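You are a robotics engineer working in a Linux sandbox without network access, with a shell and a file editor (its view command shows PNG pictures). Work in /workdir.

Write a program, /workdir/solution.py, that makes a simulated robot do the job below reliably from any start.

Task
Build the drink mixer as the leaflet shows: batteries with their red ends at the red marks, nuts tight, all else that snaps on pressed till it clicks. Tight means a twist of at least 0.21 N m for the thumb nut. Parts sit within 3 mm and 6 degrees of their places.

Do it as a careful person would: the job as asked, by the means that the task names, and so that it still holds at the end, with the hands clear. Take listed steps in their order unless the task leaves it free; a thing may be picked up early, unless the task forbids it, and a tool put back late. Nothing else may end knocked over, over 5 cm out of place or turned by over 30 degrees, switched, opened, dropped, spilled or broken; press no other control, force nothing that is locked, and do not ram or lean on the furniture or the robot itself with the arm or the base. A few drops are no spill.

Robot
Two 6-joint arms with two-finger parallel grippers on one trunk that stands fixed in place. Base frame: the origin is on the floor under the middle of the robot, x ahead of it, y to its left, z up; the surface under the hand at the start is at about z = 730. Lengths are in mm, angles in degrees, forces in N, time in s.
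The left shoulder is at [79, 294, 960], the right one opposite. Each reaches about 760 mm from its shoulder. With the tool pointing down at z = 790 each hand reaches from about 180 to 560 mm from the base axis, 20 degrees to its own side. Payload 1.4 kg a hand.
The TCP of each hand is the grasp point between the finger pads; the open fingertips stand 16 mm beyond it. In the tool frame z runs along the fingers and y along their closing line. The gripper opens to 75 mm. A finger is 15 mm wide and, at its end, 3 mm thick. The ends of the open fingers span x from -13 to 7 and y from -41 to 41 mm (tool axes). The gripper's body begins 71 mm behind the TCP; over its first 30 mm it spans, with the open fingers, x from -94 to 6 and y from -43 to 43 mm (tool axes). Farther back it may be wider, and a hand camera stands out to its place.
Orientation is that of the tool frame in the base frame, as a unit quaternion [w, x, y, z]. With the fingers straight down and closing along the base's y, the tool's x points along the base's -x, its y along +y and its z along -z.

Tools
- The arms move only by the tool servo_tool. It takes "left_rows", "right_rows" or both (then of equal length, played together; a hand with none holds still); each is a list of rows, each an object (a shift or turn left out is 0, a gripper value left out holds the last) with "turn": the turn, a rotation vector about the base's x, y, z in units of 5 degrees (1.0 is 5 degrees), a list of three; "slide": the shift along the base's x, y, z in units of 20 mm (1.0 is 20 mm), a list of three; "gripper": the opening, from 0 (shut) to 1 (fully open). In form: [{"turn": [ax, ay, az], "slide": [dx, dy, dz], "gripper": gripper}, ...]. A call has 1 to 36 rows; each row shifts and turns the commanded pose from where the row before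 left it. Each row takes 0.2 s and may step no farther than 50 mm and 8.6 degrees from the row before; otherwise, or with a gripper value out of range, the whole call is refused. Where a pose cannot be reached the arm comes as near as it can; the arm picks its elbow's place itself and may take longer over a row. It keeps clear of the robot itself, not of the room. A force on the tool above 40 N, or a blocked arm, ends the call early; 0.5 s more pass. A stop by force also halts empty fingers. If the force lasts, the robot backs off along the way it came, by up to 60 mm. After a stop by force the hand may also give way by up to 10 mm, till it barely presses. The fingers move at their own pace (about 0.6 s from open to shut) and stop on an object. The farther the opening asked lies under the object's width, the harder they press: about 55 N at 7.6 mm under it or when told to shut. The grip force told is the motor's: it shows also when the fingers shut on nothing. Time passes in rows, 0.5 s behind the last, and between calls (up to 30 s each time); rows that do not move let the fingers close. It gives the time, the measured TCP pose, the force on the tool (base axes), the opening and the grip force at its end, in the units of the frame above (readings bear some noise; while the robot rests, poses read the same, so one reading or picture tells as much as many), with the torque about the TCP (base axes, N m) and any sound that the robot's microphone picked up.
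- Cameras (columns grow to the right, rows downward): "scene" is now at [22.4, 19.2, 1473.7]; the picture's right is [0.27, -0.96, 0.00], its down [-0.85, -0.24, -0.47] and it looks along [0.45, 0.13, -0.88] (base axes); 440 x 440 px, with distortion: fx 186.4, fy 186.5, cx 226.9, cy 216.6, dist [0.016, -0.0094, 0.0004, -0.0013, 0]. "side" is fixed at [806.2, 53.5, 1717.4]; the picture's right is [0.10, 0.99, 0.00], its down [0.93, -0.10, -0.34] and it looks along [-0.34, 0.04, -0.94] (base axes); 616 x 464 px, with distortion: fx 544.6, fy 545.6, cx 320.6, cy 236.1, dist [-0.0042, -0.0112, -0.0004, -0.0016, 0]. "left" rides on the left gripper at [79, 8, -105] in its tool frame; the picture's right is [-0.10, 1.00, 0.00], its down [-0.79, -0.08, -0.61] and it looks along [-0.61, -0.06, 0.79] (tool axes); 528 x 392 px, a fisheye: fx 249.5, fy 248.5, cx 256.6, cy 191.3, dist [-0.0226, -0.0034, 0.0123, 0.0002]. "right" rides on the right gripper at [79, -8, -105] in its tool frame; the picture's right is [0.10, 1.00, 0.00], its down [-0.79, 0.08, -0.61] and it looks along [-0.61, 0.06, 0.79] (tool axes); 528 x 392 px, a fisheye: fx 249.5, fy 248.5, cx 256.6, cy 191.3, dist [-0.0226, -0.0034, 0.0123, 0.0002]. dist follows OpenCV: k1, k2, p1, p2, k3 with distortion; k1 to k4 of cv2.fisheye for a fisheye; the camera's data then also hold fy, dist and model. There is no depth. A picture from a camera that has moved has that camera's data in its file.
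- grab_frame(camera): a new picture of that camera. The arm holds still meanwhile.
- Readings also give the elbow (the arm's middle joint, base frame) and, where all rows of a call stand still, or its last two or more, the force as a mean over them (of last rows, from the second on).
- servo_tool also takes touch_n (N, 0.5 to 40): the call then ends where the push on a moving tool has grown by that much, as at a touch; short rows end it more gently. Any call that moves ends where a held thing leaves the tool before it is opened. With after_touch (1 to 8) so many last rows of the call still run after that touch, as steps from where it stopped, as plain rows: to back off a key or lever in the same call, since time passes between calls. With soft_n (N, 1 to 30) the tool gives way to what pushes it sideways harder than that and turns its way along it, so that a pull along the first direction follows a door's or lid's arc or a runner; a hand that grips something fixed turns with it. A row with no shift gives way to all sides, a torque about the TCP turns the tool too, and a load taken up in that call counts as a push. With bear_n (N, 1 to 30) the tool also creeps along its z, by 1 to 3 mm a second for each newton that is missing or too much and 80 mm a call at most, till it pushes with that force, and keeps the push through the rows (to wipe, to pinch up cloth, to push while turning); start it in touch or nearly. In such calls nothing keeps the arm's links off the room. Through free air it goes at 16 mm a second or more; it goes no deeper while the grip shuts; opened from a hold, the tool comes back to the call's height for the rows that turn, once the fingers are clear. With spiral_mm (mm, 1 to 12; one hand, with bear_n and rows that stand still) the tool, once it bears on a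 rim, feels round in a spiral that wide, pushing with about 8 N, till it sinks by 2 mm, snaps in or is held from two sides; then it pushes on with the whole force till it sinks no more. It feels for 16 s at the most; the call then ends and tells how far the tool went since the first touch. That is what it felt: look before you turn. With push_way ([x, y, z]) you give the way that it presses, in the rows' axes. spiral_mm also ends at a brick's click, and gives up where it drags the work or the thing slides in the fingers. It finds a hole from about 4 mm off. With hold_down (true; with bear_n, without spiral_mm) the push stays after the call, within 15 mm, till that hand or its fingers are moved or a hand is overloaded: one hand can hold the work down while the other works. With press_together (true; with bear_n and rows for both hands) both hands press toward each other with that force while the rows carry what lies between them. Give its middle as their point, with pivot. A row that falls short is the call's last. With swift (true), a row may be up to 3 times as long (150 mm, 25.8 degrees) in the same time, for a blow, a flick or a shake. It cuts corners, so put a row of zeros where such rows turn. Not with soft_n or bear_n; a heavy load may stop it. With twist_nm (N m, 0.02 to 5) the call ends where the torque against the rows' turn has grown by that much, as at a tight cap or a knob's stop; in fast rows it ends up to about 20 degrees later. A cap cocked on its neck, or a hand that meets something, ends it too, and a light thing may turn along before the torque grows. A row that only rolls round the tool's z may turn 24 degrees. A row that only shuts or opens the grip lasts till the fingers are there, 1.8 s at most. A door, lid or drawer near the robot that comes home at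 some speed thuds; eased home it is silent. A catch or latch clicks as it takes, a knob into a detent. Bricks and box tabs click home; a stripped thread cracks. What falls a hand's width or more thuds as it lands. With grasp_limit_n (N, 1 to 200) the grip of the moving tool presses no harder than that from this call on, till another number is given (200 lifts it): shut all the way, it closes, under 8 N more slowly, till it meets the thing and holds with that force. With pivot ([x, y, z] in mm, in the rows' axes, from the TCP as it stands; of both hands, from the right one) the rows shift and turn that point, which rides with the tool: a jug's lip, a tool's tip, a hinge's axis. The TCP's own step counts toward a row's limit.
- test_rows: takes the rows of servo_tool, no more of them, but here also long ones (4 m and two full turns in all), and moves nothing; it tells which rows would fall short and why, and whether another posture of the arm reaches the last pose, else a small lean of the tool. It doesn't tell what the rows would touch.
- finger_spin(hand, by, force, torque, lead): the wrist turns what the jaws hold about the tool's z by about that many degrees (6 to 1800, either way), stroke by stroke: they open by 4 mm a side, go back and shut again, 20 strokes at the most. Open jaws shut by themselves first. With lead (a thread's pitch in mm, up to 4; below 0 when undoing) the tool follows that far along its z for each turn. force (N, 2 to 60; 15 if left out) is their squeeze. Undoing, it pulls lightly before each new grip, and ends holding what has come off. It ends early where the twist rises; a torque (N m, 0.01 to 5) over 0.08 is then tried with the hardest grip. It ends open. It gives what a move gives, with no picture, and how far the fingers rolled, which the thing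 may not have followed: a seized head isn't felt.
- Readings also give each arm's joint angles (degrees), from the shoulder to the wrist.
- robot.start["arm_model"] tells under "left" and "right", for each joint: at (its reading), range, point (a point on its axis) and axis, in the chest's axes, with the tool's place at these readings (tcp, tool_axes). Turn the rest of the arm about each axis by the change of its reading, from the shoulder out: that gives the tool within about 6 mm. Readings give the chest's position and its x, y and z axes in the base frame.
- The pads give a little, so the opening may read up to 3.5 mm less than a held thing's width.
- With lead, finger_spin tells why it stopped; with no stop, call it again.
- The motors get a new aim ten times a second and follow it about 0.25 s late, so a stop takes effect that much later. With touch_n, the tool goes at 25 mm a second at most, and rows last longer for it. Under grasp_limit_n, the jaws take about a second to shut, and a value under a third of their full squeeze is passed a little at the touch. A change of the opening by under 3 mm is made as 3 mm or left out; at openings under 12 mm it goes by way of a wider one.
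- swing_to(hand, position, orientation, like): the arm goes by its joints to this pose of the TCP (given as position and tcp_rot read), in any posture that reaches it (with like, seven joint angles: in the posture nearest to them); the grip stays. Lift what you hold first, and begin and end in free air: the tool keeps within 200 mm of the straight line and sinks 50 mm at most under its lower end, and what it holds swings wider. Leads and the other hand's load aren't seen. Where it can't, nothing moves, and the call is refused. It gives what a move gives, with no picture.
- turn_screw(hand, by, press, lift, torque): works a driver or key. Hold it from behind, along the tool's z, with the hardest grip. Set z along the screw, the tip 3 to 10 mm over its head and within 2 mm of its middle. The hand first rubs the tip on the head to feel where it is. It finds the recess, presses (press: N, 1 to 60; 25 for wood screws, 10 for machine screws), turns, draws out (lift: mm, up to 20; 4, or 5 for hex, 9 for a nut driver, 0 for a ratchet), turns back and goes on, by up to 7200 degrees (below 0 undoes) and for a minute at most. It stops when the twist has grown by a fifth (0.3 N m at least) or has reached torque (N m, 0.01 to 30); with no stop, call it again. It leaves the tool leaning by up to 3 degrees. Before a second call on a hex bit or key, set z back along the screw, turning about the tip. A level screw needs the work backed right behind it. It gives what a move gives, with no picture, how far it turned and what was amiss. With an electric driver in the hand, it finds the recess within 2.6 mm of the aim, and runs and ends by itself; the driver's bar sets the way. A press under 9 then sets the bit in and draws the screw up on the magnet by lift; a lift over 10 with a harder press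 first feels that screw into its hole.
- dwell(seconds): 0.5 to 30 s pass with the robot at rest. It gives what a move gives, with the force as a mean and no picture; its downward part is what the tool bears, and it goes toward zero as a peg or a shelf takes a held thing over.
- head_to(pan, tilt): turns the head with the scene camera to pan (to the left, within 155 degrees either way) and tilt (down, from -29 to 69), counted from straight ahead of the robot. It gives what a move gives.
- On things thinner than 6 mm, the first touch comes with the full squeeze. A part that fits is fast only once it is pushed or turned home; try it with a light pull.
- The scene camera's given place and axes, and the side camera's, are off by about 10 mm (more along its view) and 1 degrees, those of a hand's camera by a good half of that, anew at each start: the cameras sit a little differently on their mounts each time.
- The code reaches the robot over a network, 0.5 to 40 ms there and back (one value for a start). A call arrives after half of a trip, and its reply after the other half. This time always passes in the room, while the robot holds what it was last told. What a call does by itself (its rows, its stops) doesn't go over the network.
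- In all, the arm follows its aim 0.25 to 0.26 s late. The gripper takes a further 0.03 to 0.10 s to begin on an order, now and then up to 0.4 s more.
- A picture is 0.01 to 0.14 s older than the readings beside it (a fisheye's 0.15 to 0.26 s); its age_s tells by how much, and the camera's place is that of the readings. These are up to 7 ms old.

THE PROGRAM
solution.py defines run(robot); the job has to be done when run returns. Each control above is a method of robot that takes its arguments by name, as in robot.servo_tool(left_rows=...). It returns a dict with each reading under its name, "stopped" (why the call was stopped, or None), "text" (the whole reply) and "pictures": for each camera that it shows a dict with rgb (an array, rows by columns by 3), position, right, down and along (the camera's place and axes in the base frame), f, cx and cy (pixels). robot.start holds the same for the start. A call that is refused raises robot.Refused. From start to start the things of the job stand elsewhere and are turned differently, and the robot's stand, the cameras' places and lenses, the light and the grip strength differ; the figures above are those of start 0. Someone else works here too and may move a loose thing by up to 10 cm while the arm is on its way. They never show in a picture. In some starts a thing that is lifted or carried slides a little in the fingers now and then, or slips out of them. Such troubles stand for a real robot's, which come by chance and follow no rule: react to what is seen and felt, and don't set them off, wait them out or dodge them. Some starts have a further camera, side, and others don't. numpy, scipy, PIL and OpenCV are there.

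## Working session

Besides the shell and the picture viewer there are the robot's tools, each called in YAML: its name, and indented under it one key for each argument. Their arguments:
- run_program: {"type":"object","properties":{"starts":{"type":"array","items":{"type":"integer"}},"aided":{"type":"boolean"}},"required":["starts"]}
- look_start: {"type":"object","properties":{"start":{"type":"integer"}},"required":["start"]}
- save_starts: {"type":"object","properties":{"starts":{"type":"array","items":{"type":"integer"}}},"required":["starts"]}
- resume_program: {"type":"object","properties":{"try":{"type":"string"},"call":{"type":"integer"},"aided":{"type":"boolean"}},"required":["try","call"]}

Start 0 reads:
t: 0.0
left_position: [373.9, 193.1, 952.4]
left_tcp_rot: [-0.002, 0.001, 1.0, -0.003]
left_wrist_force: [0.1, -0.8, -0.3]
left_torque: [0.02, 0.0, -0.01]
left_gripper_width: 75.0
left_finger_force: 0.1
left_joint angles: [16.4, 22.7, 0.0, 83.5, 73.8, 89.5, 16.4]
left_elbow: [177.1, 264.9, 1203.0]
right_position: [260.2, -79.7, 1012.2]
right_tcp_rot: [-0.003, -0.001, 1.0, 0.0]
right_wrist_force: [-0.4, 0.1, 0.6]
right_torque: [-0.02, -0.01, 0.02]
right_gripper_width: 75.0
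right_finger_force: 0.1
right_joint angles: [42.0, 13.3, 0.0, 82.5, 84.6, 89.8, 41.8]
right_elbow: [119.8, -246.1, 1217.0]
chest position: [-0.1, 0.1, 959.9]
chest axes: [[1.0, -0.0004, 0.0], [0.0004, 1.0, 0.0], [0.0, 0.0, 1.0]]
head pan, tilt: [15.7, 62.2]
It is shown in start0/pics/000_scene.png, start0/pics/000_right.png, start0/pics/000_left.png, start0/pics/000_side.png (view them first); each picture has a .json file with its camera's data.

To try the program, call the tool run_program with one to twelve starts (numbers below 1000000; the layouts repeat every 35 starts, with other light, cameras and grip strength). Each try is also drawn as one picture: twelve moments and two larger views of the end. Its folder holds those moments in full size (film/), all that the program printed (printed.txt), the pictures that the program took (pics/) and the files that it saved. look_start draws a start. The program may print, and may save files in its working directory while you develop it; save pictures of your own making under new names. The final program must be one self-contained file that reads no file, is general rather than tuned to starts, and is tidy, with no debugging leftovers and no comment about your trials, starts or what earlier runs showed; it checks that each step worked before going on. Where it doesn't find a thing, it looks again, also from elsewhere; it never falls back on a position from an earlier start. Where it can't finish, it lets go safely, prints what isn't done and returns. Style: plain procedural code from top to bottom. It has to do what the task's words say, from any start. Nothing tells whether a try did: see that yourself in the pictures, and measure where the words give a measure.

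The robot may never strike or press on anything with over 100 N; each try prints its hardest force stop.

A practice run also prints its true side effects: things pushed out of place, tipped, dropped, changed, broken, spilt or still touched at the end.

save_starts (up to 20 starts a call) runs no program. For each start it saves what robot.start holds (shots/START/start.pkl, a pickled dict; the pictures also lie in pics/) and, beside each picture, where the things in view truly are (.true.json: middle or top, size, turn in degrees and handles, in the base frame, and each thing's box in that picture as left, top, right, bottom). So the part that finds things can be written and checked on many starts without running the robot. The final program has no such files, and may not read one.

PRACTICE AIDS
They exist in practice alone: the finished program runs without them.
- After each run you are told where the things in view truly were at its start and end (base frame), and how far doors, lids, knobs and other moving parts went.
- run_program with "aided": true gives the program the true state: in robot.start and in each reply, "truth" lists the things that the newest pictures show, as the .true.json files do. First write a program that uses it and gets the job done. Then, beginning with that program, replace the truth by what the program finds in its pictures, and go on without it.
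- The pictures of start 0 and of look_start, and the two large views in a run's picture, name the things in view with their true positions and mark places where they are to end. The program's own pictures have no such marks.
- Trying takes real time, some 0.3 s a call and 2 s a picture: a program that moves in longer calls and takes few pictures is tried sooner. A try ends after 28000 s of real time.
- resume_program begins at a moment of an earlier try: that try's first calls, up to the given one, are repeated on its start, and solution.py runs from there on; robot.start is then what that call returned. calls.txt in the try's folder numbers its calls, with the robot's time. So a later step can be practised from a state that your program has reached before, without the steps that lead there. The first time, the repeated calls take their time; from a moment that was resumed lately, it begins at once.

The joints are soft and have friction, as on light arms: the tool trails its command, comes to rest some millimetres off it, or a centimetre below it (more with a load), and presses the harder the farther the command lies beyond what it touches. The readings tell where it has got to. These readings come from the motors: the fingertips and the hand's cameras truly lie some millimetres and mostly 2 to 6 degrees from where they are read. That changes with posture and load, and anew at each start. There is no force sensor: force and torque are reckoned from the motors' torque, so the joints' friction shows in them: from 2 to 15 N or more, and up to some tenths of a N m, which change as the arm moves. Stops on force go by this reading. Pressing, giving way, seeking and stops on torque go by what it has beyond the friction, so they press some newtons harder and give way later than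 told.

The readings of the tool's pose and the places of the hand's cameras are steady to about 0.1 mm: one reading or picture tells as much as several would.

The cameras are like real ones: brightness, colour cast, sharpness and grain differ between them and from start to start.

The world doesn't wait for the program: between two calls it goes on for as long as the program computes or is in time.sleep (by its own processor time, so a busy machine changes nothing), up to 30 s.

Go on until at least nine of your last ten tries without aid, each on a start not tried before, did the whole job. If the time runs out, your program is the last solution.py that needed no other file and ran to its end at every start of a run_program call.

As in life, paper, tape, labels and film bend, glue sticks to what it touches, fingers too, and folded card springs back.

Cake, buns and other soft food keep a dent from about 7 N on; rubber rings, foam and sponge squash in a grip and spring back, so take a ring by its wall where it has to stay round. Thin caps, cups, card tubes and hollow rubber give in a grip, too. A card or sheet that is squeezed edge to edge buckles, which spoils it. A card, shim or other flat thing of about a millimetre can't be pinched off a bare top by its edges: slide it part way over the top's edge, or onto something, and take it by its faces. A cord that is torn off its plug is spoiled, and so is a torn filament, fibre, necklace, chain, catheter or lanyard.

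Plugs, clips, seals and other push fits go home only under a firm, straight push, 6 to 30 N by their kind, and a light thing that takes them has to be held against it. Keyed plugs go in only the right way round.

```bash
cd /workdir; ls -laR . | head -50; cat start0/pics/*.json; nproc; free -g; python3 -c "import cv2, scipy, numpy; print(cv2.__version__, scipy.__version__, numpy.__version__)"; pip list 2>/dev/null
```

```text
.:
total 16
drwxr-xr-x  4 agent agent 4096 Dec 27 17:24 .
drwxr-xr-x 22 root  root  4096 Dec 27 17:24 ..
drwxr-xr-x  2 agent agent 4096 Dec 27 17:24 pics
drwxr-xr-x  3 agent agent 4096 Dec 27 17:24 start0

./pics:
total 8
drwxr-xr-x 2 agent agent 4096 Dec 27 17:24 .
drwxr-xr-x 4 agent agent 4096 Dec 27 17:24 ..

./start0:
total 12
drwxr-xr-x 3 agent agent 4096 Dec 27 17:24 .
drwxr-xr-x 4 agent agent 4096 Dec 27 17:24 ..
drwxr-xr-x 2 agent agent 4096 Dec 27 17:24 pics

./start0/pics:
total 1312
drwxr-xr-x 2 agent agent   4096 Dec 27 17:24 .
drwxr-xr-x 3 agent agent   4096 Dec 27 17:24 ..
-rw-r--r-- 1 agent agent    275 Jan  1  1970 000_left.json
-rw-r--r-- 1 agent agent 327231 Jan  1  1970 000_left.png
-rw-r--r-- 1 agent agent    274 Jan  1  1970 000_right.json
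-rw-r--r-- 1 agent agent 278072 Jan  1  1970 000_right.png
-rw-r--r-- 1 agent agent    271 Jan  1  1970 000_scene.json
-rw-r--r-- 1 agent agent 316161 Jan  1  1970 000_scene.png
-rw-r--r-- 1 agent agent    274 Jan  1  1970 000_side.json
-rw-r--r-- 1 agent agent 391750 Jan  1  1970 000_side.png
{"position": [295.9, 200.5, 1056.6], "right": [0.0987, 0.9951, -0.0093], "down": [0.7899, -0.0726, 0.6089], "along": [0.6052, -0.0675, -0.7932], "f": 249.5, "cx": 256.6, "cy": 191.3, "fy": 248.5, "dist": [-0.0226, -0.0034, 0.0123, 0.0002], "model": "fisheye", "age_s": 0.233}{"position": [183.5, -88.0, 1117.1], "right": [-0.0994, 0.9951, -0.0012], "down": [0.7913, 0.0797, 0.6063], "along": [0.6034, 0.0593, -0.7953], "f": 249.5, "cx": 256.6, "cy": 191.3, "fy": 248.5, "dist": [-0.0226, -0.0034, 0.0123, 0.0002], "model": "fisheye", "age_s": 0.152}{"position": [22.4, 19.2, 1473.7], "right": [0.2706, -0.9627, 0.0], "down": [-0.8518, -0.2394, -0.466], "along": [0.4486, 0.1261, -0.8848], "f": 186.4, "cx": 226.9, "cy": 216.6, "fy": 186.5, "dist": [0.016, -0.0094, 0.0004, -0.0013, 0], "model": "radial", "age_s": 0.018}{"position": [806.2, 53.5, 1717.4], "right": [0.1025, 0.9947, 0.0], "down": [0.9347, -0.0963, -0.3421], "along": [-0.3403, 0.0351, -0.9397], "f": 544.6, "cx": 320.6, "cy": 236.1, "fy": 545.6, "dist": [-0.0042, -0.0112, -0.0004, -0.0016, 0], "model": "radial", "age_s": 0.09}2
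               total        used        free      shared  buff/cache   available
Mem:               3           0           3           0           0           3
Swap:              0           0           0
4.12.0 1.16.1 2.3.5
```

View /workdir/start0/pics/000_scene.png

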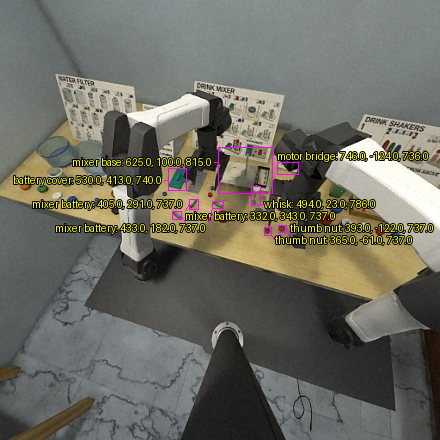

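View /workdir/start0/pics/000_right.png

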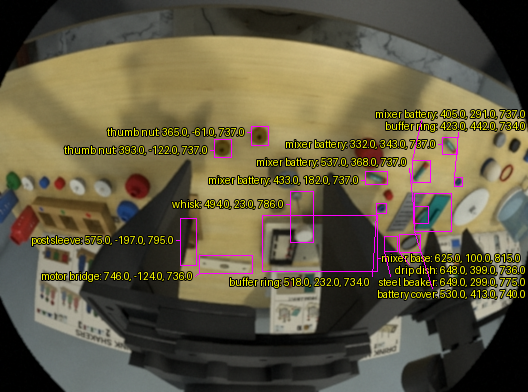

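View /workdir/start0/pics/000_left.png

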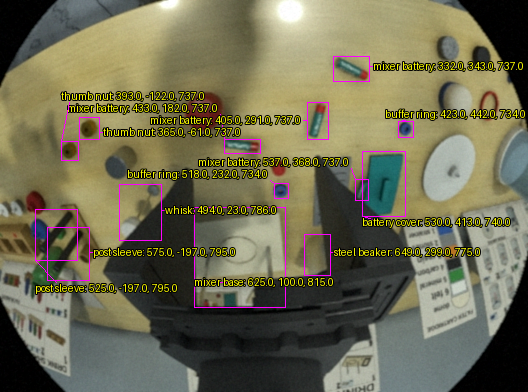

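View /workdir/start0/pics/000_side.png

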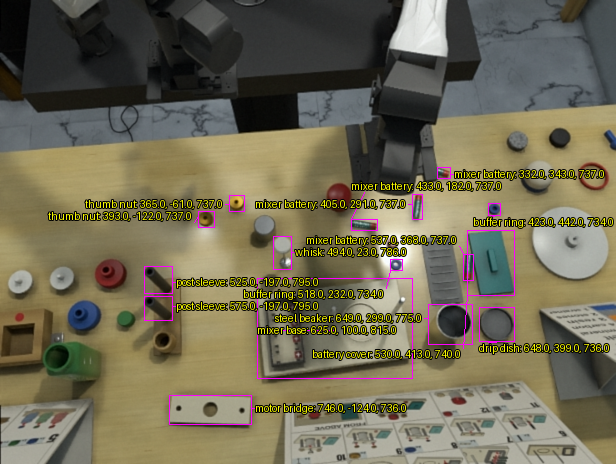

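save_starts:
  starts: [0,1,2,3,4,5,6,7,8,9,10,11,12,13,14,15,16,17,18,19]

```text
shots/0: start.pkl, pics/000_scene.true.json, pics/000_right.true.json, pics/000_left.true.json, pics/000_side.true.json
shots/1: start.pkl, pics/000_scene.true.json, pics/000_right.true.json, pics/000_left.true.json, pics/000_side.true.json
shots/2: start.pkl, pics/000_scene.true.json, pics/000_right.true.json, pics/000_left.true.json, pics/000_side.true.json
shots/3: start.pkl, pics/000_scene.true.json, pics/000_right.true.json, pics/000_left.true.json, pics/000_side.true.json
shots/4: start.pkl, pics/000_scene.true.json, pics/000_right.true.json, pics/000_left.true.json, pics/000_side.true.json
shots/5: start.pkl, pics/000_scene.true.json, pics/000_right.true.json, pics/000_left.true.json, pics/000_side.true.json
shots/6: start.pkl, pics/000_scene.true.json, pics/000_right.true.json, pics/000_left.true.json, pics/000_side.true.json
shots/7: start.pkl, pics/000_scene.true.json, pics/000_right.true.json, pics/000_left.true.json, pics/000_side.true.json
shots/8: start.pkl, pics/000_scene.true.json, pics/000_right.true.json, pics/000_left.true.json, pics/000_side.true.json
shots/9: start.pkl, pics/000_scene.true.json, pics/000_right.true.json, pics/000_left.true.json, pics/000_side.true.json
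shots/10: start.pkl, pics/000_scene.true.json, pics/000_right.true.json, pics/000_left.true.json, pics/000_side.true.json
shots/11: start.pkl, pics/000_scene.true.json, pics/000_right.true.json, pics/000_left.true.json, pics/000_side.true.json
shots/12: start.pkl, pics/000_scene.true.json, pics/000_right.true.json, pics/000_left.true.json, pics/000_side.true.json
shots/13: start.pkl, pics/000_scene.true.json, pics/000_right.true.json, pics/000_left.true.json, pics/000_side.true.json
shots/14: start.pkl, pics/000_scene.true.json, pics/000_right.true.json, pics/000_left.true.json, pics/000_side.true.json
shots/15: start.pkl, pics/000_scene.true.json, pics/000_right.true.json, pics/000_left.true.json, pics/000_side.true.json
shots/16: start.pkl, pics/000_scene.true.json, pics/000_right.true.json, pics/000_left.true.json, pics/000_side.true.json
shots/17: start.pkl, pics/000_scene.true.json, pics/000_right.true.json, pics/000_left.true.json, pics/000_side.true.json
shots/18: start.pkl, pics/000_scene.true.json, pics/000_right.true.json, pics/000_left.true.json, pics/000_side.true.json
shots/19: start.pkl, pics/000_scene.true.json, pics/000_right.true.json, pics/000_left.true.json, pics/000_side.true.json
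```

look_start:
  start: 1

```text
t: 0.0
left_position: [267.4, 53.4, 978.2]
left_tcp_rot: [-0.001, 0.002, 1.0, -0.003]
left_wrist_force: [0.3, 0.1, 0.2]
left_torque: [-0.03, -0.05, 0.03]
left_gripper_width: 74.9
left_finger_force: 0.2
left_joint angles: [44.3, 17.5, 0.0, 84.8, 77.5, 89.7, 44.1]
left_elbow: [130.9, 231.0, 1212.2]
right_position: [376.0, -271.0, 953.8]
right_tcp_rot: [-0.003, 0.001, 1.0, 0.003]
right_wrist_force: [0.6, 0.2, 0.4]
right_torque: [0.02, -0.02, -0.02]
right_gripper_width: 74.9
right_finger_force: 0.1
right_joint angles: [4.5, 20.0, 0.0, 87.0, 73.3, 89.7, 4.6]
right_elbow: [169.9, -290.8, 1207.9]
chest position: [-0.1, -0.2, 960.1]
chest axes: [[1.0, -0.0004, 0.0], [0.0004, 1.0, 0.0], [0.0, 0.0, 1.0]]
head pan, tilt: [-5.1, 60.7]
pictures: runs/002_start1/pics/000_scene.png, runs/002_start1/pics/000_right.png, runs/002_start1/pics/000_left.png, runs/002_start1/pics/000_side.png
```

```bash
cd /workdir; ls shots/0 shots/0/pics; cat shots/0/pics/000_side.true.json; echo; python3 -c "
import pickle
s=pickle.load(open('shots/0/start.pkl','rb'))
for k,v in s.items():
    if k=='pictures':
        for c,p in v.items(): print(c,{a:(b if a!='rgb' else b.shape) for a,b in p.items()})
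    else: print(k,v)
"
```

```text
shots/0:
pics
start.pkl

shots/0/pics:
000_left.json
000_left.png
000_left.true.json
000_right.json
000_right.png
000_right.true.json
000_scene.json
000_scene.png
000_scene.true.json
000_side.json
000_side.png
000_side.true.json
{"time_s": 0.0, "things": [{"name": "mixer base", "centre": [625.0, 100.0, 815.0], "size": [260.0, 144.0, 170.0], "yaw": 92.0, "tilt": 0, "foot_top_z": [730.0, 900.0], "box": [257, 278, 412, 378]}, {"name": "drip dish", "centre": [648.0, 399.0, 736.0], "size": [61.0, 61.0, 13.0], "yaw": 178.0, "tilt": 0, "foot_top_z": [730.0, 743.0], "box": [479, 307, 514, 341]}, {"name": "steel beaker", "centre": [649.0, 299.0, 775.0], "size": [59.0, 58.0, 90.0], "yaw": -89.0, "tilt": 0, "foot_top_z": [730.0, 820.0], "box": [428, 304, 472, 344]}, {"name": "motor bridge", "centre": [746.0, -124.0, 736.0], "size": [136.0, 44.0, 12.0], "yaw": 83.0, "tilt": 0, "foot_top_z": [730.0, 742.0], "box": [169, 395, 251, 424]}, {"name": "post sleeve", "centre": [525.0, -197.0, 795.0], "size": [18.0, 17.0, 114.0], "yaw": -90.0, "tilt": 0, "foot_top_z": [738.0, 852.0], "box": [144, 266, 172, 293]}, {"name": "buffer ring", "centre": [423.0, 442.0, 734.0], "size": [22.0, 21.0, 9.0], "yaw": 5.0, "tilt": 0, "foot_top_z": [730.0, 739.0], "box": [488, 203, 500, 215]}, {"name": "post sleeve", "centre": [575.0, -197.0, 795.0], "size": [18.0, 17.0, 114.0], "yaw": -90.0, "tilt": 0, "foot_top_z": [738.0, 852.0], "box": [144, 296, 172, 320]}, {"name": "buffer ring", "centre": [518.0, 232.0, 734.0], "size": [22.0, 21.0, 9.0], "yaw": -134.0, "tilt": 0, "foot_top_z": [730.0, 739.0], "box": [390, 259, 402, 270]}, {"name": "whisk", "centre": [494.0, 23.0, 786.0], "size": [30.0, 30.0, 112.0], "yaw": 77.0, "tilt": 0, "foot_top_z": [730.0, 842.0], "box": [273,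 236, 291, 269]}, {"name": "mixer battery", "centre": [332.0, 343.0, 737.0], "size": [50.0, 14.0, 14.0], "yaw": 65.0, "tilt": 0, "foot_top_z": [730.0, 744.0], "box": [437, 167, 450, 178]}, {"name": "mixer battery", "centre": [537.0, 368.0, 737.0], "size": [50.0, 14.0, 14.0], "yaw": -14.0, "tilt": 157, "foot_top_z": [728.0, 746.0], "box": [463, 254, 473, 280]}, {"name": "mixer battery", "centre": [433.0, 182.0, 737.0], "size": [50.0, 14.0, 14.0], "yaw": 76.0, "tilt": 0, "foot_top_z": [730.0, 744.0], "box": [351, 219, 377, 230]}, {"name": "mixer battery", "centre": [405.0, 291.0, 737.0], "size": [50.0, 14.0, 14.0], "yaw": 164.0, "tilt": 0, "foot_top_z": [730.0, 744.0], "box": [412, 194, 422, 219]}, {"name": "thumb nut", "centre": [365.0, -61.0, 737.0], "size": [28.0, 27.0, 14.0], "yaw": 114.0, "tilt": 0, "foot_top_z": [730.0, 744.0], "box": [229, 195, 244, 211]}, {"name": "thumb nut", "centre": [393.0, -122.0, 737.0], "size": [28.0, 27.0, 14.0], "yaw": 105.0, "tilt": 0, "foot_top_z": [730.0, 744.0], "box": [198, 211, 214, 227]}, {"name": "battery cover", "centre": [530.0, 413.0, 740.0], "size": [65.0, 123.0, 21.0], "yaw": -90.0, "tilt": 0, "foot_top_z": [730.0, 751.0], "box": [467, 230, 514, 295]}]}
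stopped None
text t: 0.0
left_position: [373.9, 193.1, 952.4]
left_tcp_rot: [-0.002, 0.001, 1.0, -0.003]
left_wrist_force: [0.1, -0.8, -0.3]
left_torque: [0.02, 0.0, -0.01]
left_gripper_width: 75.0
left_finger_force: 0.1
left_joint angles: [16.4, 22.7, 0.0, 83.5, 73.8, 89.5, 16.4]
left_elbow: [177.1, 264.9, 1203.0]
right_position: [260.2, -79.7, 1012.2]
right_tcp_rot: [-0.003, -0.001, 1.0, 0.0]
right_wrist_force: [-0.4, 0.1, 0.6]
right_torque: [-0.02, -0.01, 0.02]
right_gripper_width: 75.0
right_finger_force: 0.1
right_joint angles: [42.0, 13.3, 0.0, 82.5, 84.6, 89.8, 41.8]
right_elbow: [119.8, -246.1, 1217.0]
chest position: [-0.1, 0.1, 959.9]
chest axes: [[1.0, -0.0004, 0.0], [0.0004, 1.0, 0.0], [0.0, 0.0, 1.0]]
head pan, tilt: [15.7, 62.2]
t 0.0
left_position [373.9, 193.1, 952.4]
left_tcp_rot [-0.002, 0.001, 1.0, -0.003]
left_wrist_force [0.1, -0.8, -0.3]
left_torque [0.02, 0.0, -0.01]
left_gripper_width 75.0
left_finger_force 0.1
left_joint angles [16.4, 22.7, 0.0, 83.5, 73.8, 89.5, 16.4]
left_elbow [177.1, 264.9, 1203.0]
right_position [260.2, -79.7, 1012.2]
right_tcp_rot [-0.003, -0.001, 1.0, 0.0]
right_wrist_force [-0.4, 0.1, 0.6]
right_torque [-0.02, -0.01, 0.02]
right_gripper_width 75.0
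right_finger_force 0.1
right_joint angles [42.0, 13.3, 0.0, 82.5, 84.6, 89.8, 41.8]
right_elbow [119.8, -246.1, 1217.0]
chest position [-0.1, 0.1, 959.9]
chest axes [[1.0, -0.0004, 0.0], [0.0004, 1.0, 0.0], [0.0, 0.0, 1.0]]
head pan, tilt [15.7, 62.2]
scene {'position': array([  22.4,   19.2, 1473.7]), 'right': array([ 0.2706, -0.9627,  0.    ]), 'down': array([-0.8518, -0.2394, -0.466 ]), 'along': array([ 0.4486,  0.1261, -0.8848]), 'f': 186.4, 'cx': 226.9, 'cy': 216.6, 'fy': 186.5, 'dist': array([ 0.016 , -0.0094,  0.0004, -0.0013,  0.    ]), 'model': 'radial', 'age_s': 0.018, 'rgb': (440, 440, 3)}
right {'position': array([ 183.5,  -88. , 1117.1]), 'right': array([-0.0994,  0.9951, -0.0012]), 'down': array([0.7913, 0.0797, 0.6063]), 'along': array([ 0.6034,  0.0593, -0.7953]), 'f': 249.5, 'cx': 256.6, 'cy': 191.3, 'fy': 248.5, 'dist': array([-0.0226, -0.0034,  0.0123,  0.0002]), 'model': 'fisheye', 'age_s': 0.152, 'rgb': (392, 528, 3)}
left {'position': array([ 295.9,  200.5, 1056.6]), 'right': array([ 0.0987,  0.9951, -0.0093]), 'down': array([ 0.7899, -0.0726,  0.6089]), 'along': array([ 0.6052, -0.0675, -0.7932]), 'f': 249.5, 'cx': 256.6, 'cy': 191.3, 'fy': 248.5, 'dist': array([-0.0226, -0.0034,  0.0123,  0.0002]), 'model': 'fisheye', 'age_s': 0.233, 'rgb': (392, 528, 3)}
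side {'position': array([ 806.2,   53.5, 1717.4]), 'right': array([0.1025, 0.9947, 0.    ]), 'down': array([ 0.9347, -0.0963, -0.3421]), 'along': array([-0.3403,  0.0351, -0.9397]), 'f': 544.6, 'cx': 320.6, 'cy': 236.1, 'fy': 545.6, 'dist': array([-0.0042, -0.0112, -0.0004, -0.0016,  0.    ]), 'model': 'radial', 'age_s': 0.09, 'rgb': (464, 616, 3)}
arm_model {'left': {'at': [16.43, 22.74, 0.0, 83.55, 73.83, 89.53, 16.38], 'range': [[-148.0, 173.0], [-88.0, 118.0], [0.0, 0.0], [2.0, 175.0], [-88.0, 88.0], [2.0, 178.0], [-118.0, 118.0]], 'point': [[60.0, 300.0, -40.9], [79.2, 294.3, 0.0], [79.2, 294.3, 0.0], [177.0, 265.5, 243.5], [418.7, 194.2, 232.4], [456.5, 183.1, 158.3], [418.5, 194.0, 123.1]], 'axis': [[0.0, 0.0, -1.0], [0.2829, 0.9592, 0.0], [0.0, 0.0, 0.0], [0.2829, 0.9592, 0.0], [0.2829, 0.9592, 0.0], [0.9592, -0.2829, -0.0021], [0.0043, 0.0073, 1.0]], 'slides': [False, False, False, False, False, False, False], 'tcp': [373.9, 193.1, -7.7], 'tool_axes': [[-1.0, 0.001, 0.0043], [0.0009, 1.0, -0.0073], [-0.0043, -0.0073, -1.0]]}, 'right': {'at': [41.96, 13.25, 0.0, 82.46, 84.59, 89.78, 41.83], 'range': [[-148.0, 173.0], [-88.0, 118.0], [0.0, 0.0], [2.0, 175.0], [-88.0, 88.0], [2.0, 178.0], [-118.0, 118.0]], 'point': [[60.0, -300.0, -40.9], [74.9, -286.6, 0.0], [74.9, -286.6, 0.0], [119.9, -246.1, 257.0], [305.6, -79.2, 292.3], [334.7, -53.0, 218.1], [305.1, -79.5, 183.0]], 'axis': [[0.0, 0.0, 1.0], [-0.6686, 0.7436, 0.0], [0.0, 0.0, 0.0], [-0.6686, 0.7436, 0.0], [-0.6686, 0.7436, 0.0], [-0.7436, -0.6686, 0.0053], [-0.0065, -0.0006, -1.0]], 'slides': [False, False, False, False, False, False, False], 'tcp': [260.2, -79.6, 52.3], 'tool_axes': [[-1.0, -0.0023, 0.0065], [-0.0023, 1.0, -0.0006], [-0.0065, -0.0006, -1.0]]}}
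```

View /workdir/runs/002_start1/pics/000_scene.png

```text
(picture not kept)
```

View /workdir/runs/002_start1/pics/000_side.png

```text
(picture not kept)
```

```bash
cd /workdir; mkdir -p v; python3 -c "
import pickle,cv2,json,glob
for i in range(20):
    s=pickle.load(open(f'shots/{i}/start.pkl','rb'))
    th={}
    for f in glob.glob(f'shots/{i}/pics/*.true.json'):
        for t in json.load(open(f))['things']:
            th[(t['name'],tuple(t['centre']))]=t
    print(i, list(s['pictures']), s['left_position'], s['right_position'], s['head pan, tilt'])
    for k,t in sorted(th.items()): print('   ',t['name'],t['centre'],t['size'],t['yaw'],t['tilt'],t['foot_top_z'])
" > v/all.txt; head -90 v/all.txt
python3 -c "
import pickle,cv2
s=pickle.load(open('shots/0/start.pkl','rb'))
im=s['pictures']['side']['rgb'][:,:,::-1]
cv2.imwrite('v/a.png',cv2.resize(im,None,fx=2.5,fy=2.5,interpolation=cv2.INTER_CUBIC))
s=pickle.load(open('shots/1/start.pkl','rb'))
im=s['pictures']['side']['rgb'][:,:,::-1]
cv2.imwrite('v/b.png',cv2.resize(im,None,fx=2.5,fy=2.5,interpolation=cv2.INTER_CUBIC))
"
```

```text
0 ['scene', 'right', 'left', 'side'] [373.9, 193.1, 952.4] [260.2, -79.7, 1012.2] [15.7, 62.2]
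    battery cover [530.0, 413.0, 740.0] [65.0, 123.0, 21.0] -90.0 0 [730.0, 751.0]
    buffer ring [423.0, 442.0, 734.0] [22.0, 21.0, 9.0] 5.0 0 [730.0, 739.0]
    buffer ring [518.0, 232.0, 734.0] [22.0, 21.0, 9.0] -134.0 0 [730.0, 739.0]
    drip dish [648.0, 399.0, 736.0] [61.0, 61.0, 13.0] 178.0 0 [730.0, 743.0]
    mixer base [625.0, 100.0, 815.0] [260.0, 144.0, 170.0] 92.0 0 [730.0, 900.0]
    mixer battery [332.0, 343.0, 737.0] [50.0, 14.0, 14.0] 65.0 0 [730.0, 744.0]
    mixer battery [405.0, 291.0, 737.0] [50.0, 14.0, 14.0] 164.0 0 [730.0, 744.0]
    mixer battery [433.0, 182.0, 737.0] [50.0, 14.0, 14.0] 76.0 0 [730.0, 744.0]
    mixer battery [537.0, 368.0, 737.0] [50.0, 14.0, 14.0] -14.0 157 [728.0, 746.0]
    motor bridge [746.0, -124.0, 736.0] [136.0, 44.0, 12.0] 83.0 0 [730.0, 742.0]
    post sleeve [525.0, -197.0, 795.0] [18.0, 17.0, 114.0] -90.0 0 [738.0, 852.0]
    post sleeve [575.0, -197.0, 795.0] [18.0, 17.0, 114.0] -90.0 0 [738.0, 852.0]
    steel beaker [649.0, 299.0, 775.0] [59.0, 58.0, 90.0] -89.0 0 [730.0, 820.0]
    thumb nut [365.0, -61.0, 737.0] [28.0, 27.0, 14.0] 114.0 0 [730.0, 744.0]
    thumb nut [393.0, -122.0, 737.0] [28.0, 27.0, 14.0] 105.0 0 [730.0, 744.0]
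    whisk [494.0, 23.0, 786.0] [30.0, 30.0, 112.0] 77.0 0 [730.0, 842.0]
1 ['scene', 'right', 'left', 'side'] [267.4, 53.4, 978.2] [376.0, -271.0, 953.8] [-5.1, 60.7]
    battery cover [287.0, 37.0, 740.0] [65.0, 123.0, 21.0] 26.0 0 [730.0, 751.0]
    buffer ring [379.0, -102.0, 734.0] [22.0, 21.0, 9.0] 131.0 0 [730.0, 739.0]
    buffer ring [515.0, -216.0, 734.0] [22.0, 21.0, 9.0] -10.0 0 [730.0, 739.0]
    drip dish [597.0, 276.0, 736.0] [61.0, 61.0, 13.0] -105.0 0 [730.0, 743.0]
    mixer base [507.0, -32.0, 815.0] [260.0, 144.0, 170.0] -91.0 0 [730.0, 900.0]
    mixer battery [294.0, 166.0, 737.0] [50.0, 14.0, 14.0] 106.0 0 [730.0, 744.0]
    mixer battery [328.0, 243.0, 737.0] [50.0, 14.0, 14.0] 154.0 0 [730.0, 744.0]
    mixer battery [367.0, 311.0, 737.0] [50.0, 14.0, 14.0] -175.0 0 [730.0, 744.0]
    mixer battery [424.0, 251.0, 737.0] [50.0, 14.0, 14.0] 178.0 0 [730.0, 744.0]
    motor bridge [345.0, -202.0, 736.0] [136.0, 44.0, 12.0] 89.0 0 [730.0, 742.0]
    post sleeve [425.0, -347.0, 795.0] [18.0, 17.0, 114.0] -90.0 0 [738.0, 852.0]
    post sleeve [475.0, -347.0, 795.0] [18.0, 17.0, 114.0] -90.0 0 [738.0, 852.0]
    steel beaker [584.0, 176.0, 775.0] [59.0, 58.0, 90.0] -86.0 0 [730.0, 820.0]
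    thumb nut [225.0, -261.0, 737.0] [28.0, 27.0, 14.0] 112.0 0 [730.0, 744.0]
    thumb nut [456.0, -287.0, 737.0] [28.0, 27.0, 14.0] -65.0 0 [730.0, 744.0]
    whisk [571.0, -279.0, 786.0] [30.0, 30.0, 112.0] 15.0 0 [730.0, 842.0]
2 ['scene', 'right', 'left', 'side'] [262.4, 78.9, 1008.8] [284.8, -173.3, 1009.1] [-6.6, 61.7]
    battery cover [424.0, 290.0, 740.0] [65.0, 123.0, 21.0] -93.0 0 [730.0, 751.0]
    buffer ring [336.0, 77.0, 734.0] [22.0, 21.0, 9.0] 124.0 0 [730.0, 739.0]
    buffer ring [382.0, -53.0, 734.0] [22.0, 21.0, 9.0] 85.0 0 [730.0, 739.0]
    drip dish [569.0, 269.0, 736.0] [61.0, 61.0, 13.0] 79.0 0 [730.0, 743.0]
    mixer base [496.0, -7.0, 815.0] [260.0, 144.0, 170.0] -86.0 0 [730.0, 900.0]
    mixer battery [214.0, 32.0, 737.0] [50.0, 14.0, 14.0] 16.0 0 [730.0, 744.0]
    mixer battery [247.0, 225.0, 737.0] [50.0, 14.0, 14.0] -126.0 0 [730.0, 744.0]
    mixer battery [271.0, -33.0, 737.0] [50.0, 14.0, 14.0] 19.0 0 [730.0, 744.0]
    mixer battery [297.0, 139.0, 737.0] [50.0, 14.0, 14.0] -133.0 0 [730.0, 744.0]
    motor bridge [263.0, -169.0, 736.0] [136.0, 44.0, 12.0] -170.0 0 [730.0, 742.0]
    post sleeve [425.0, -347.0, 795.0] [18.0, 17.0, 114.0] -90.0 0 [738.0, 852.0]
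    post sleeve [475.0, -347.0, 795.0] [18.0, 17.0, 114.0] -90.0 0 [738.0, 852.0]
    steel beaker [557.0, 173.0, 775.0] [59.0, 58.0, 90.0] -90.0 0 [730.0, 820.0]
    thumb nut [309.0, -357.0, 737.0] [28.0, 27.0, 14.0] -34.0 0 [730.0, 744.0]
    thumb nut [558.0, -204.0, 737.0] [28.0, 27.0, 14.0] -5.0 0 [730.0, 744.0]
    whisk [394.0, -194.0, 786.0] [30.0, 30.0, 112.0] -14.0 0 [730.0, 842.0]
3 ['scene', 'right', 'left', 'side'] [325.4, 83.3, 954.9] [315.2, -237.6, 955.4] [-14.9, 61.2]
    battery cover [427.0, 192.0, 740.0] [65.0, 123.0, 21.0] -79.0 0 [730.0, 751.0]
    buffer ring [241.0, -142.0, 734.0] [22.0, 21.0, 9.0] -98.0 0 [730.0, 739.0]
    buffer ring [349.0, -100.0, 734.0] [22.0, 21.0, 9.0] 13.0 0 [730.0, 739.0]
    drip dish [653.0, 219.0, 736.0] [61.0, 61.0, 13.0] -21.0 0 [730.0, 743.0]
    mixer base [513.0, -65.0, 815.0] [260.0, 144.0, 170.0] 94.0 0 [730.0, 900.0]
    mixer battery [243.0, 86.0, 737.0] [50.0, 14.0, 14.0] -114.0 0 [730.0, 744.0]
    mixer battery [348.0, 91.0, 737.0] [50.0, 14.0, 14.0] -55.0 0 [730.0, 744.0]
    mixer battery [379.0, -15.0, 737.0] [50.0, 14.0, 14.0] 175.0 0 [730.0, 744.0]
    mixer battery [548.0, 241.0, 737.0] [50.0, 14.0, 14.0] 176.0 0 [730.0, 744.0]
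    motor bridge [396.0, -259.0, 736.0] [136.0, 44.0, 12.0] -180.0 0 [730.0, 742.0]
    post sleeve [425.0, -397.0, 795.0] [18.0, 17.0, 114.0] -90.0 0 [738.0, 852.0]
    post sleeve [475.0, -397.0, 795.0] [18.0, 17.0, 114.0] -90.0 0 [738.0, 852.0]
    steel beaker [561.0, 140.0, 775.0] [59.0, 58.0, 90.0] -80.0 0 [730.0, 820.0]
    thumb nut [415.0, -325.0, 737.0] [28.0, 27.0, 14.0] -72.0 0 [730.0, 744.0]
    thumb nut [499.0, -258.0, 737.0] [28.0, 27.0, 14.0] 172.0 0 [730.0, 744.0]
    whisk [188.0, -225.0, 786.0] [30.0, 30.0, 112.0] -180.0 0 [730.0, 842.0]
4 ['scene', 'right', 'left', 'side'] [308.9, 132.3, 955.0] [344.0, -193.6, 954.0] [0.0, 56.8]
    battery cover [567.0, 317.0, 740.0] [65.0, 123.0, 21.0] 10.0 0 [730.0, 751.0]
    buffer ring [415.0, -279.0, 734.0] [22.0, 21.0, 9.0] 11.0 0 [730.0, 739.0]
    buffer ring [420.0, -28.0, 734.0] [22.0, 21.0, 9.0] -178.0 0 [730.0, 739.0]
    drip dish [780.0, 316.0, 736.0] [61.0, 61.0, 13.0] 46.0 0 [730.0, 743.0]
    mixer base [590.0, 28.0, 815.0] [260.0, 144.0, 170.0] -90.0 0 [730.0, 900.0]
    mixer battery [381.0, 133.0, 737.0] [50.0, 14.0, 14.0] -47.0 0 [730.0, 744.0]
    mixer battery [382.0, 259.0, 737.0] [50.0, 14.0, 14.0] 164.0 0 [730.0, 744.0]
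    mixer battery [468.0, -44.0, 737.0] [50.0, 14.0, 14.0] 83.0 0 [730.0, 744.0]
    mixer battery [476.0, 169.0, 739.0] [50.0, 14.0, 14.0] -117.0 6 [730.0, 749.0]
    motor bridge [531.0, -163.0, 736.0] [136.0, 44.0, 12.0] 10.0 0 [730.0, 742.0]
    post sleeve [525.0, -297.0, 795.0] [18.0, 17.0, 114.0] -90.0 0 [738.0, 852.0]
    post sleeve [575.0, -297.0, 795.0] [18.0, 17.0, 114.0] -90.0 0 [738.0, 852.0]
    steel beaker [675.0, 221.0, 775.0] [59.0, 58.0, 90.0] -98.0 0 [730.0, 820.0]
    thumb nut [306.0, -90.0, 737.0] [28.0, 27.0, 14.0] 177.0 0 [730.0, 744.0]
    thumb nut [631.0, -208.0, 737.0] [28.0, 27.0, 14.0] 4.0 0 [730.0, 744.0]
    whisk [347.0, -207.0, 786.0] [30.0, 30.0, 112.0] 167.0 0 [730.0, 842.0]
5 ['scene', 'right', 'left', 'side'] [300.4, 145.3, 1004.8] [257.9, -464.9, 1015.9] [5.5, 60.3]
    battery cover [545.0, 301.0, 740.0] [65.0, 123.0, 21.0] -98.0 0 [730.0, 751.0]
    buffer ring [429.0, -10.0, 734.0] [22.0, 21.0, 9.0] -103.0 0 [730.0, 739.0]
    buffer ring [695.0, -226.0, 734.0] [22.0, 21.0, 9.0] 27.0 0 [730.0, 739.0]
    drip dish [760.0, 266.0, 736.0] [61.0, 61.0, 13.0] -73.0 0 [730.0, 743.0]
```

View /workdir/v/a.png

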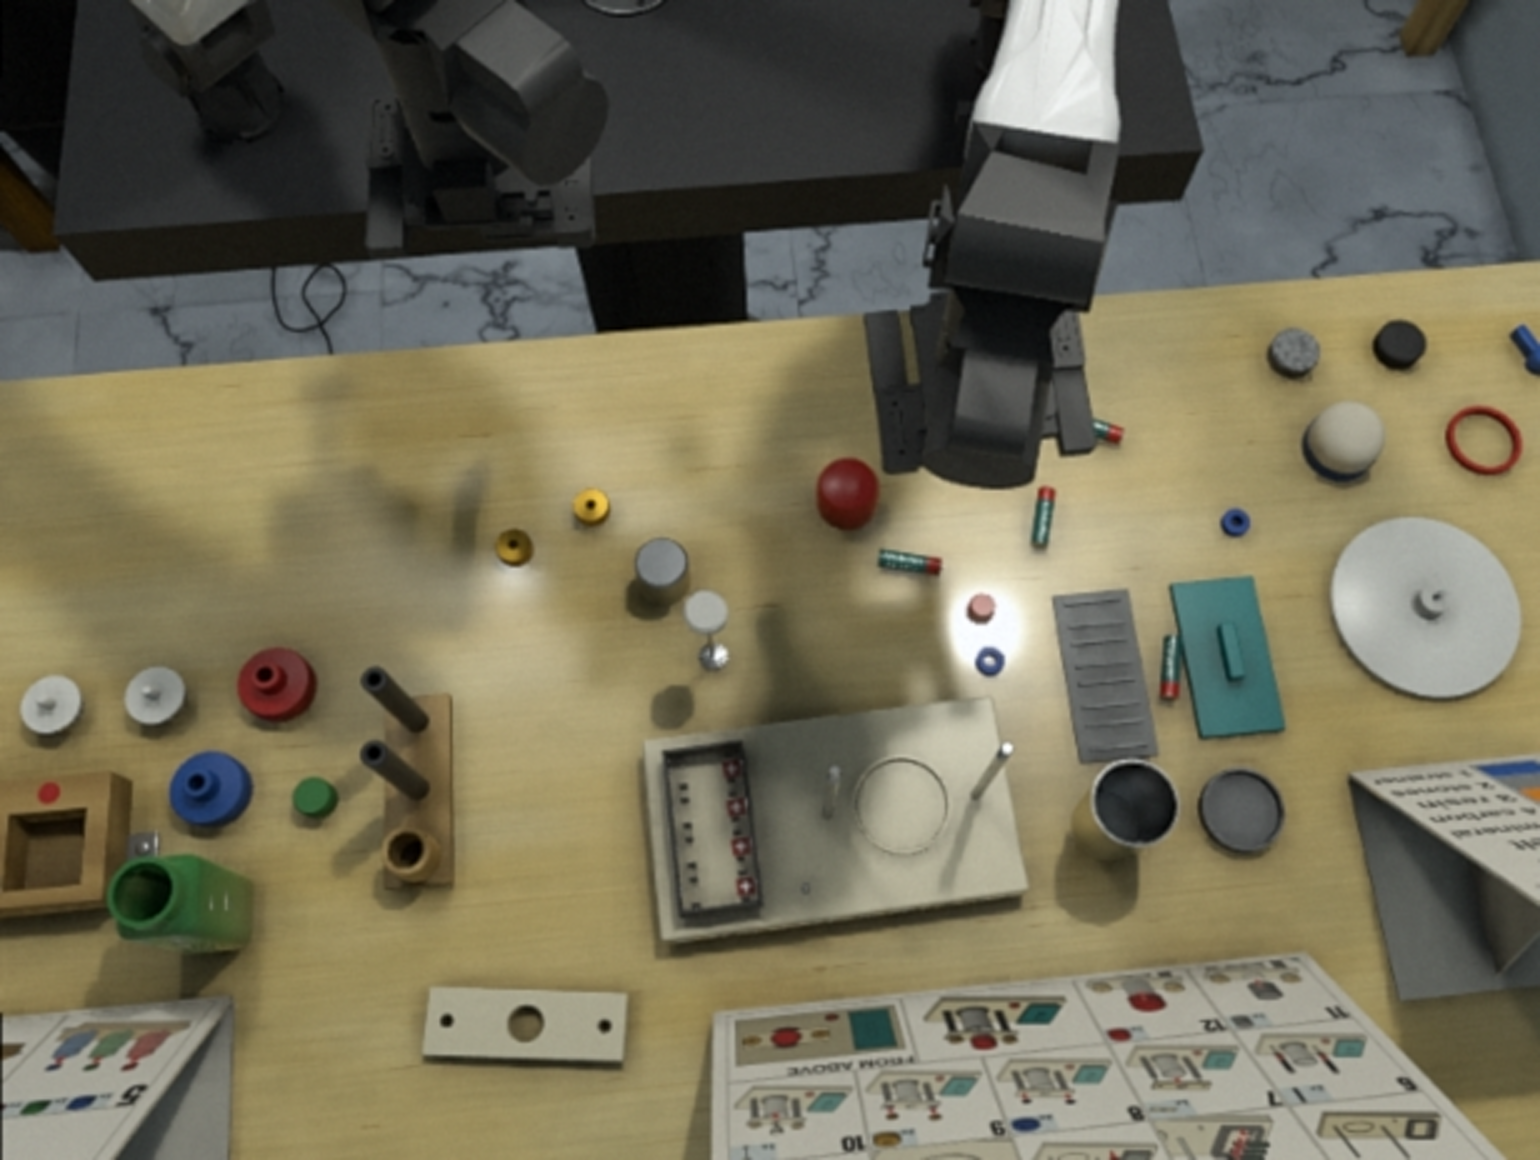

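View /workdir/v/b.png

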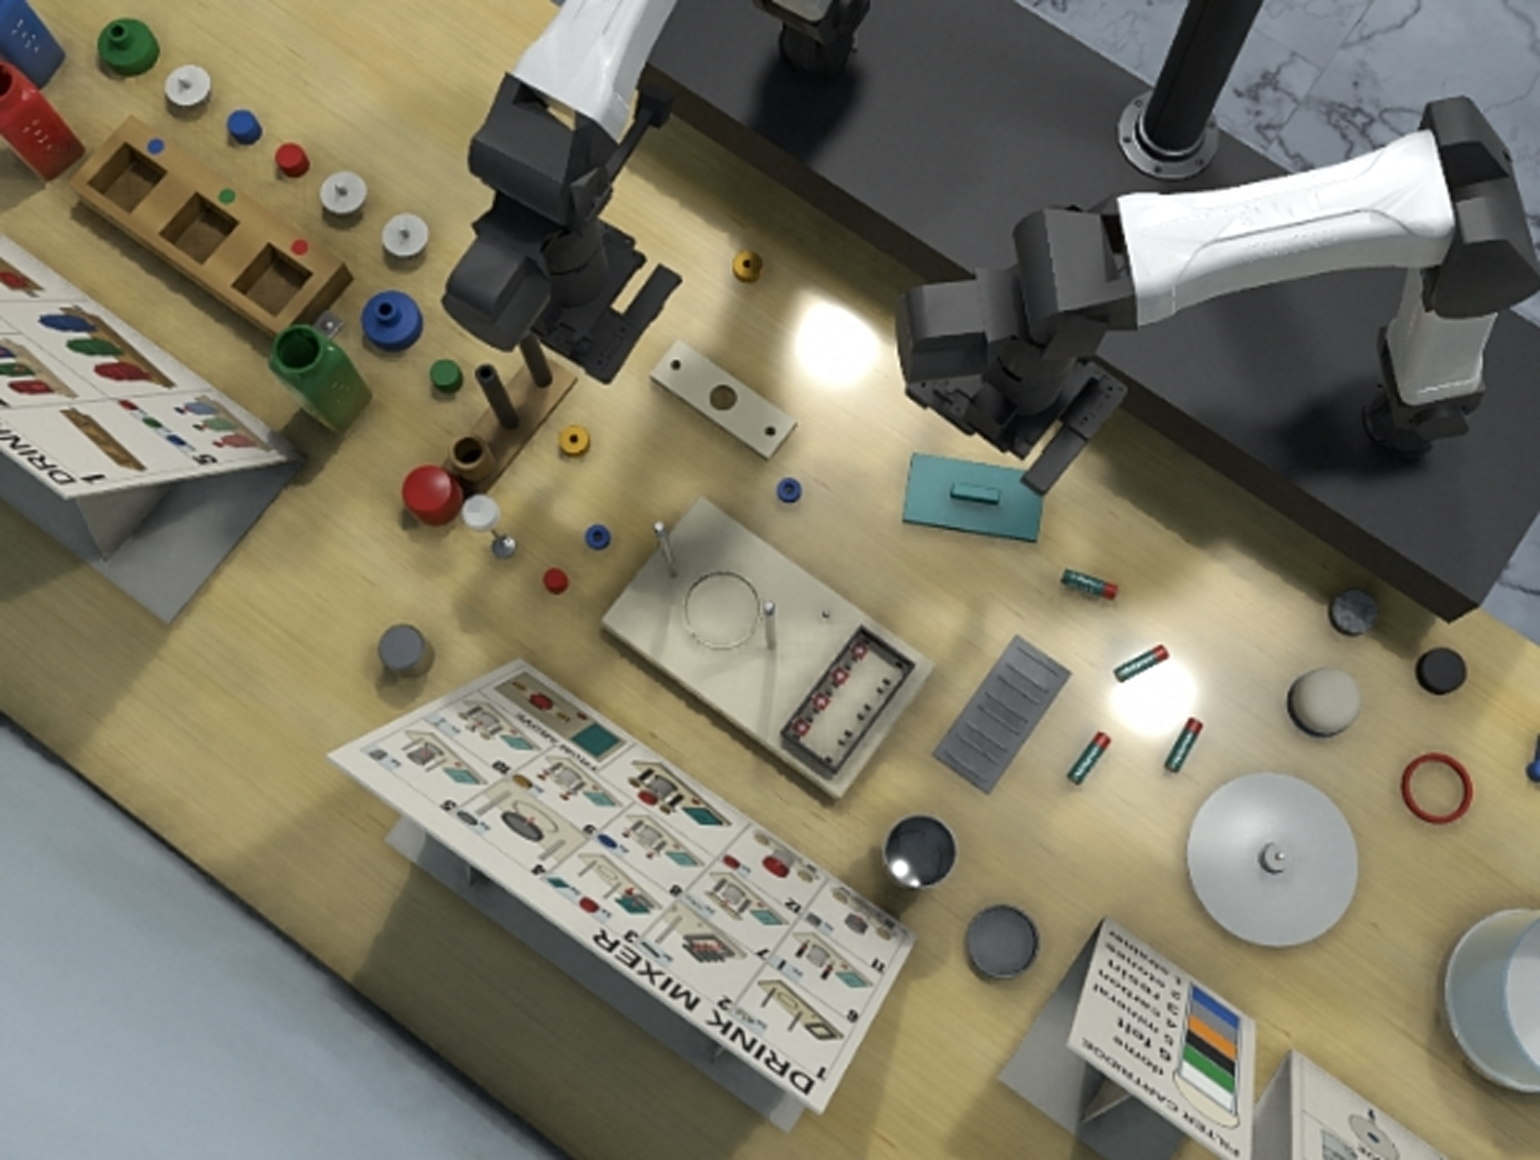

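```bash
cd /workdir; cat > solution.py <<'EOF'
import numpy as np, cv2, os, time
from scipy.spatial.transform import Rotation as Rot
DOWN=np.array([[-1,0,0],[0,1,0],[0,0,-1.]])
def q2R(q): return Rot.from_quat([q[1],q[2],q[3],q[0]]).as_matrix()
def run(robot):
    print(os.getcwd(), os.listdir('.'))
    st={h:[np.array(robot.start[h+'_position']),q2R(robot.start[h+'_tcp_rot'])] for h in('left','right')}
    def move(h,p,R):
        p0,R0=st[h]
        d=np.array(p)-p0; rv=np.degrees(Rot.from_matrix(R@R0.T).as_rotvec())
        n=int(max(1,np.ceil(np.linalg.norm(d)/30),np.ceil(np.linalg.norm(rv)/6)))
        rows=[{'slide':list(d/n/20),'turn':list(rv/n/5)} for _ in range(n)]
        r=robot.servo_tool(**{h+'_rows':rows})
        st[h]=[np.array(p,float),R]
        print(r['text']); print(list(r), list(r['pictures']))
        return r
    R=Rot.from_euler('y',-30,degrees=True).as_matrix()@DOWN
    move('left',[400,150,1000],R)
    for z,x in((960,600),(880,570)):
        for y in (80,-30,-140):
            move('left',[x,y,z],R)
            robot.dwell(seconds=0.5)
            r=robot.grab_frame(camera='left')
            print(r['text'])
EOF
```

```text
(no output)
```

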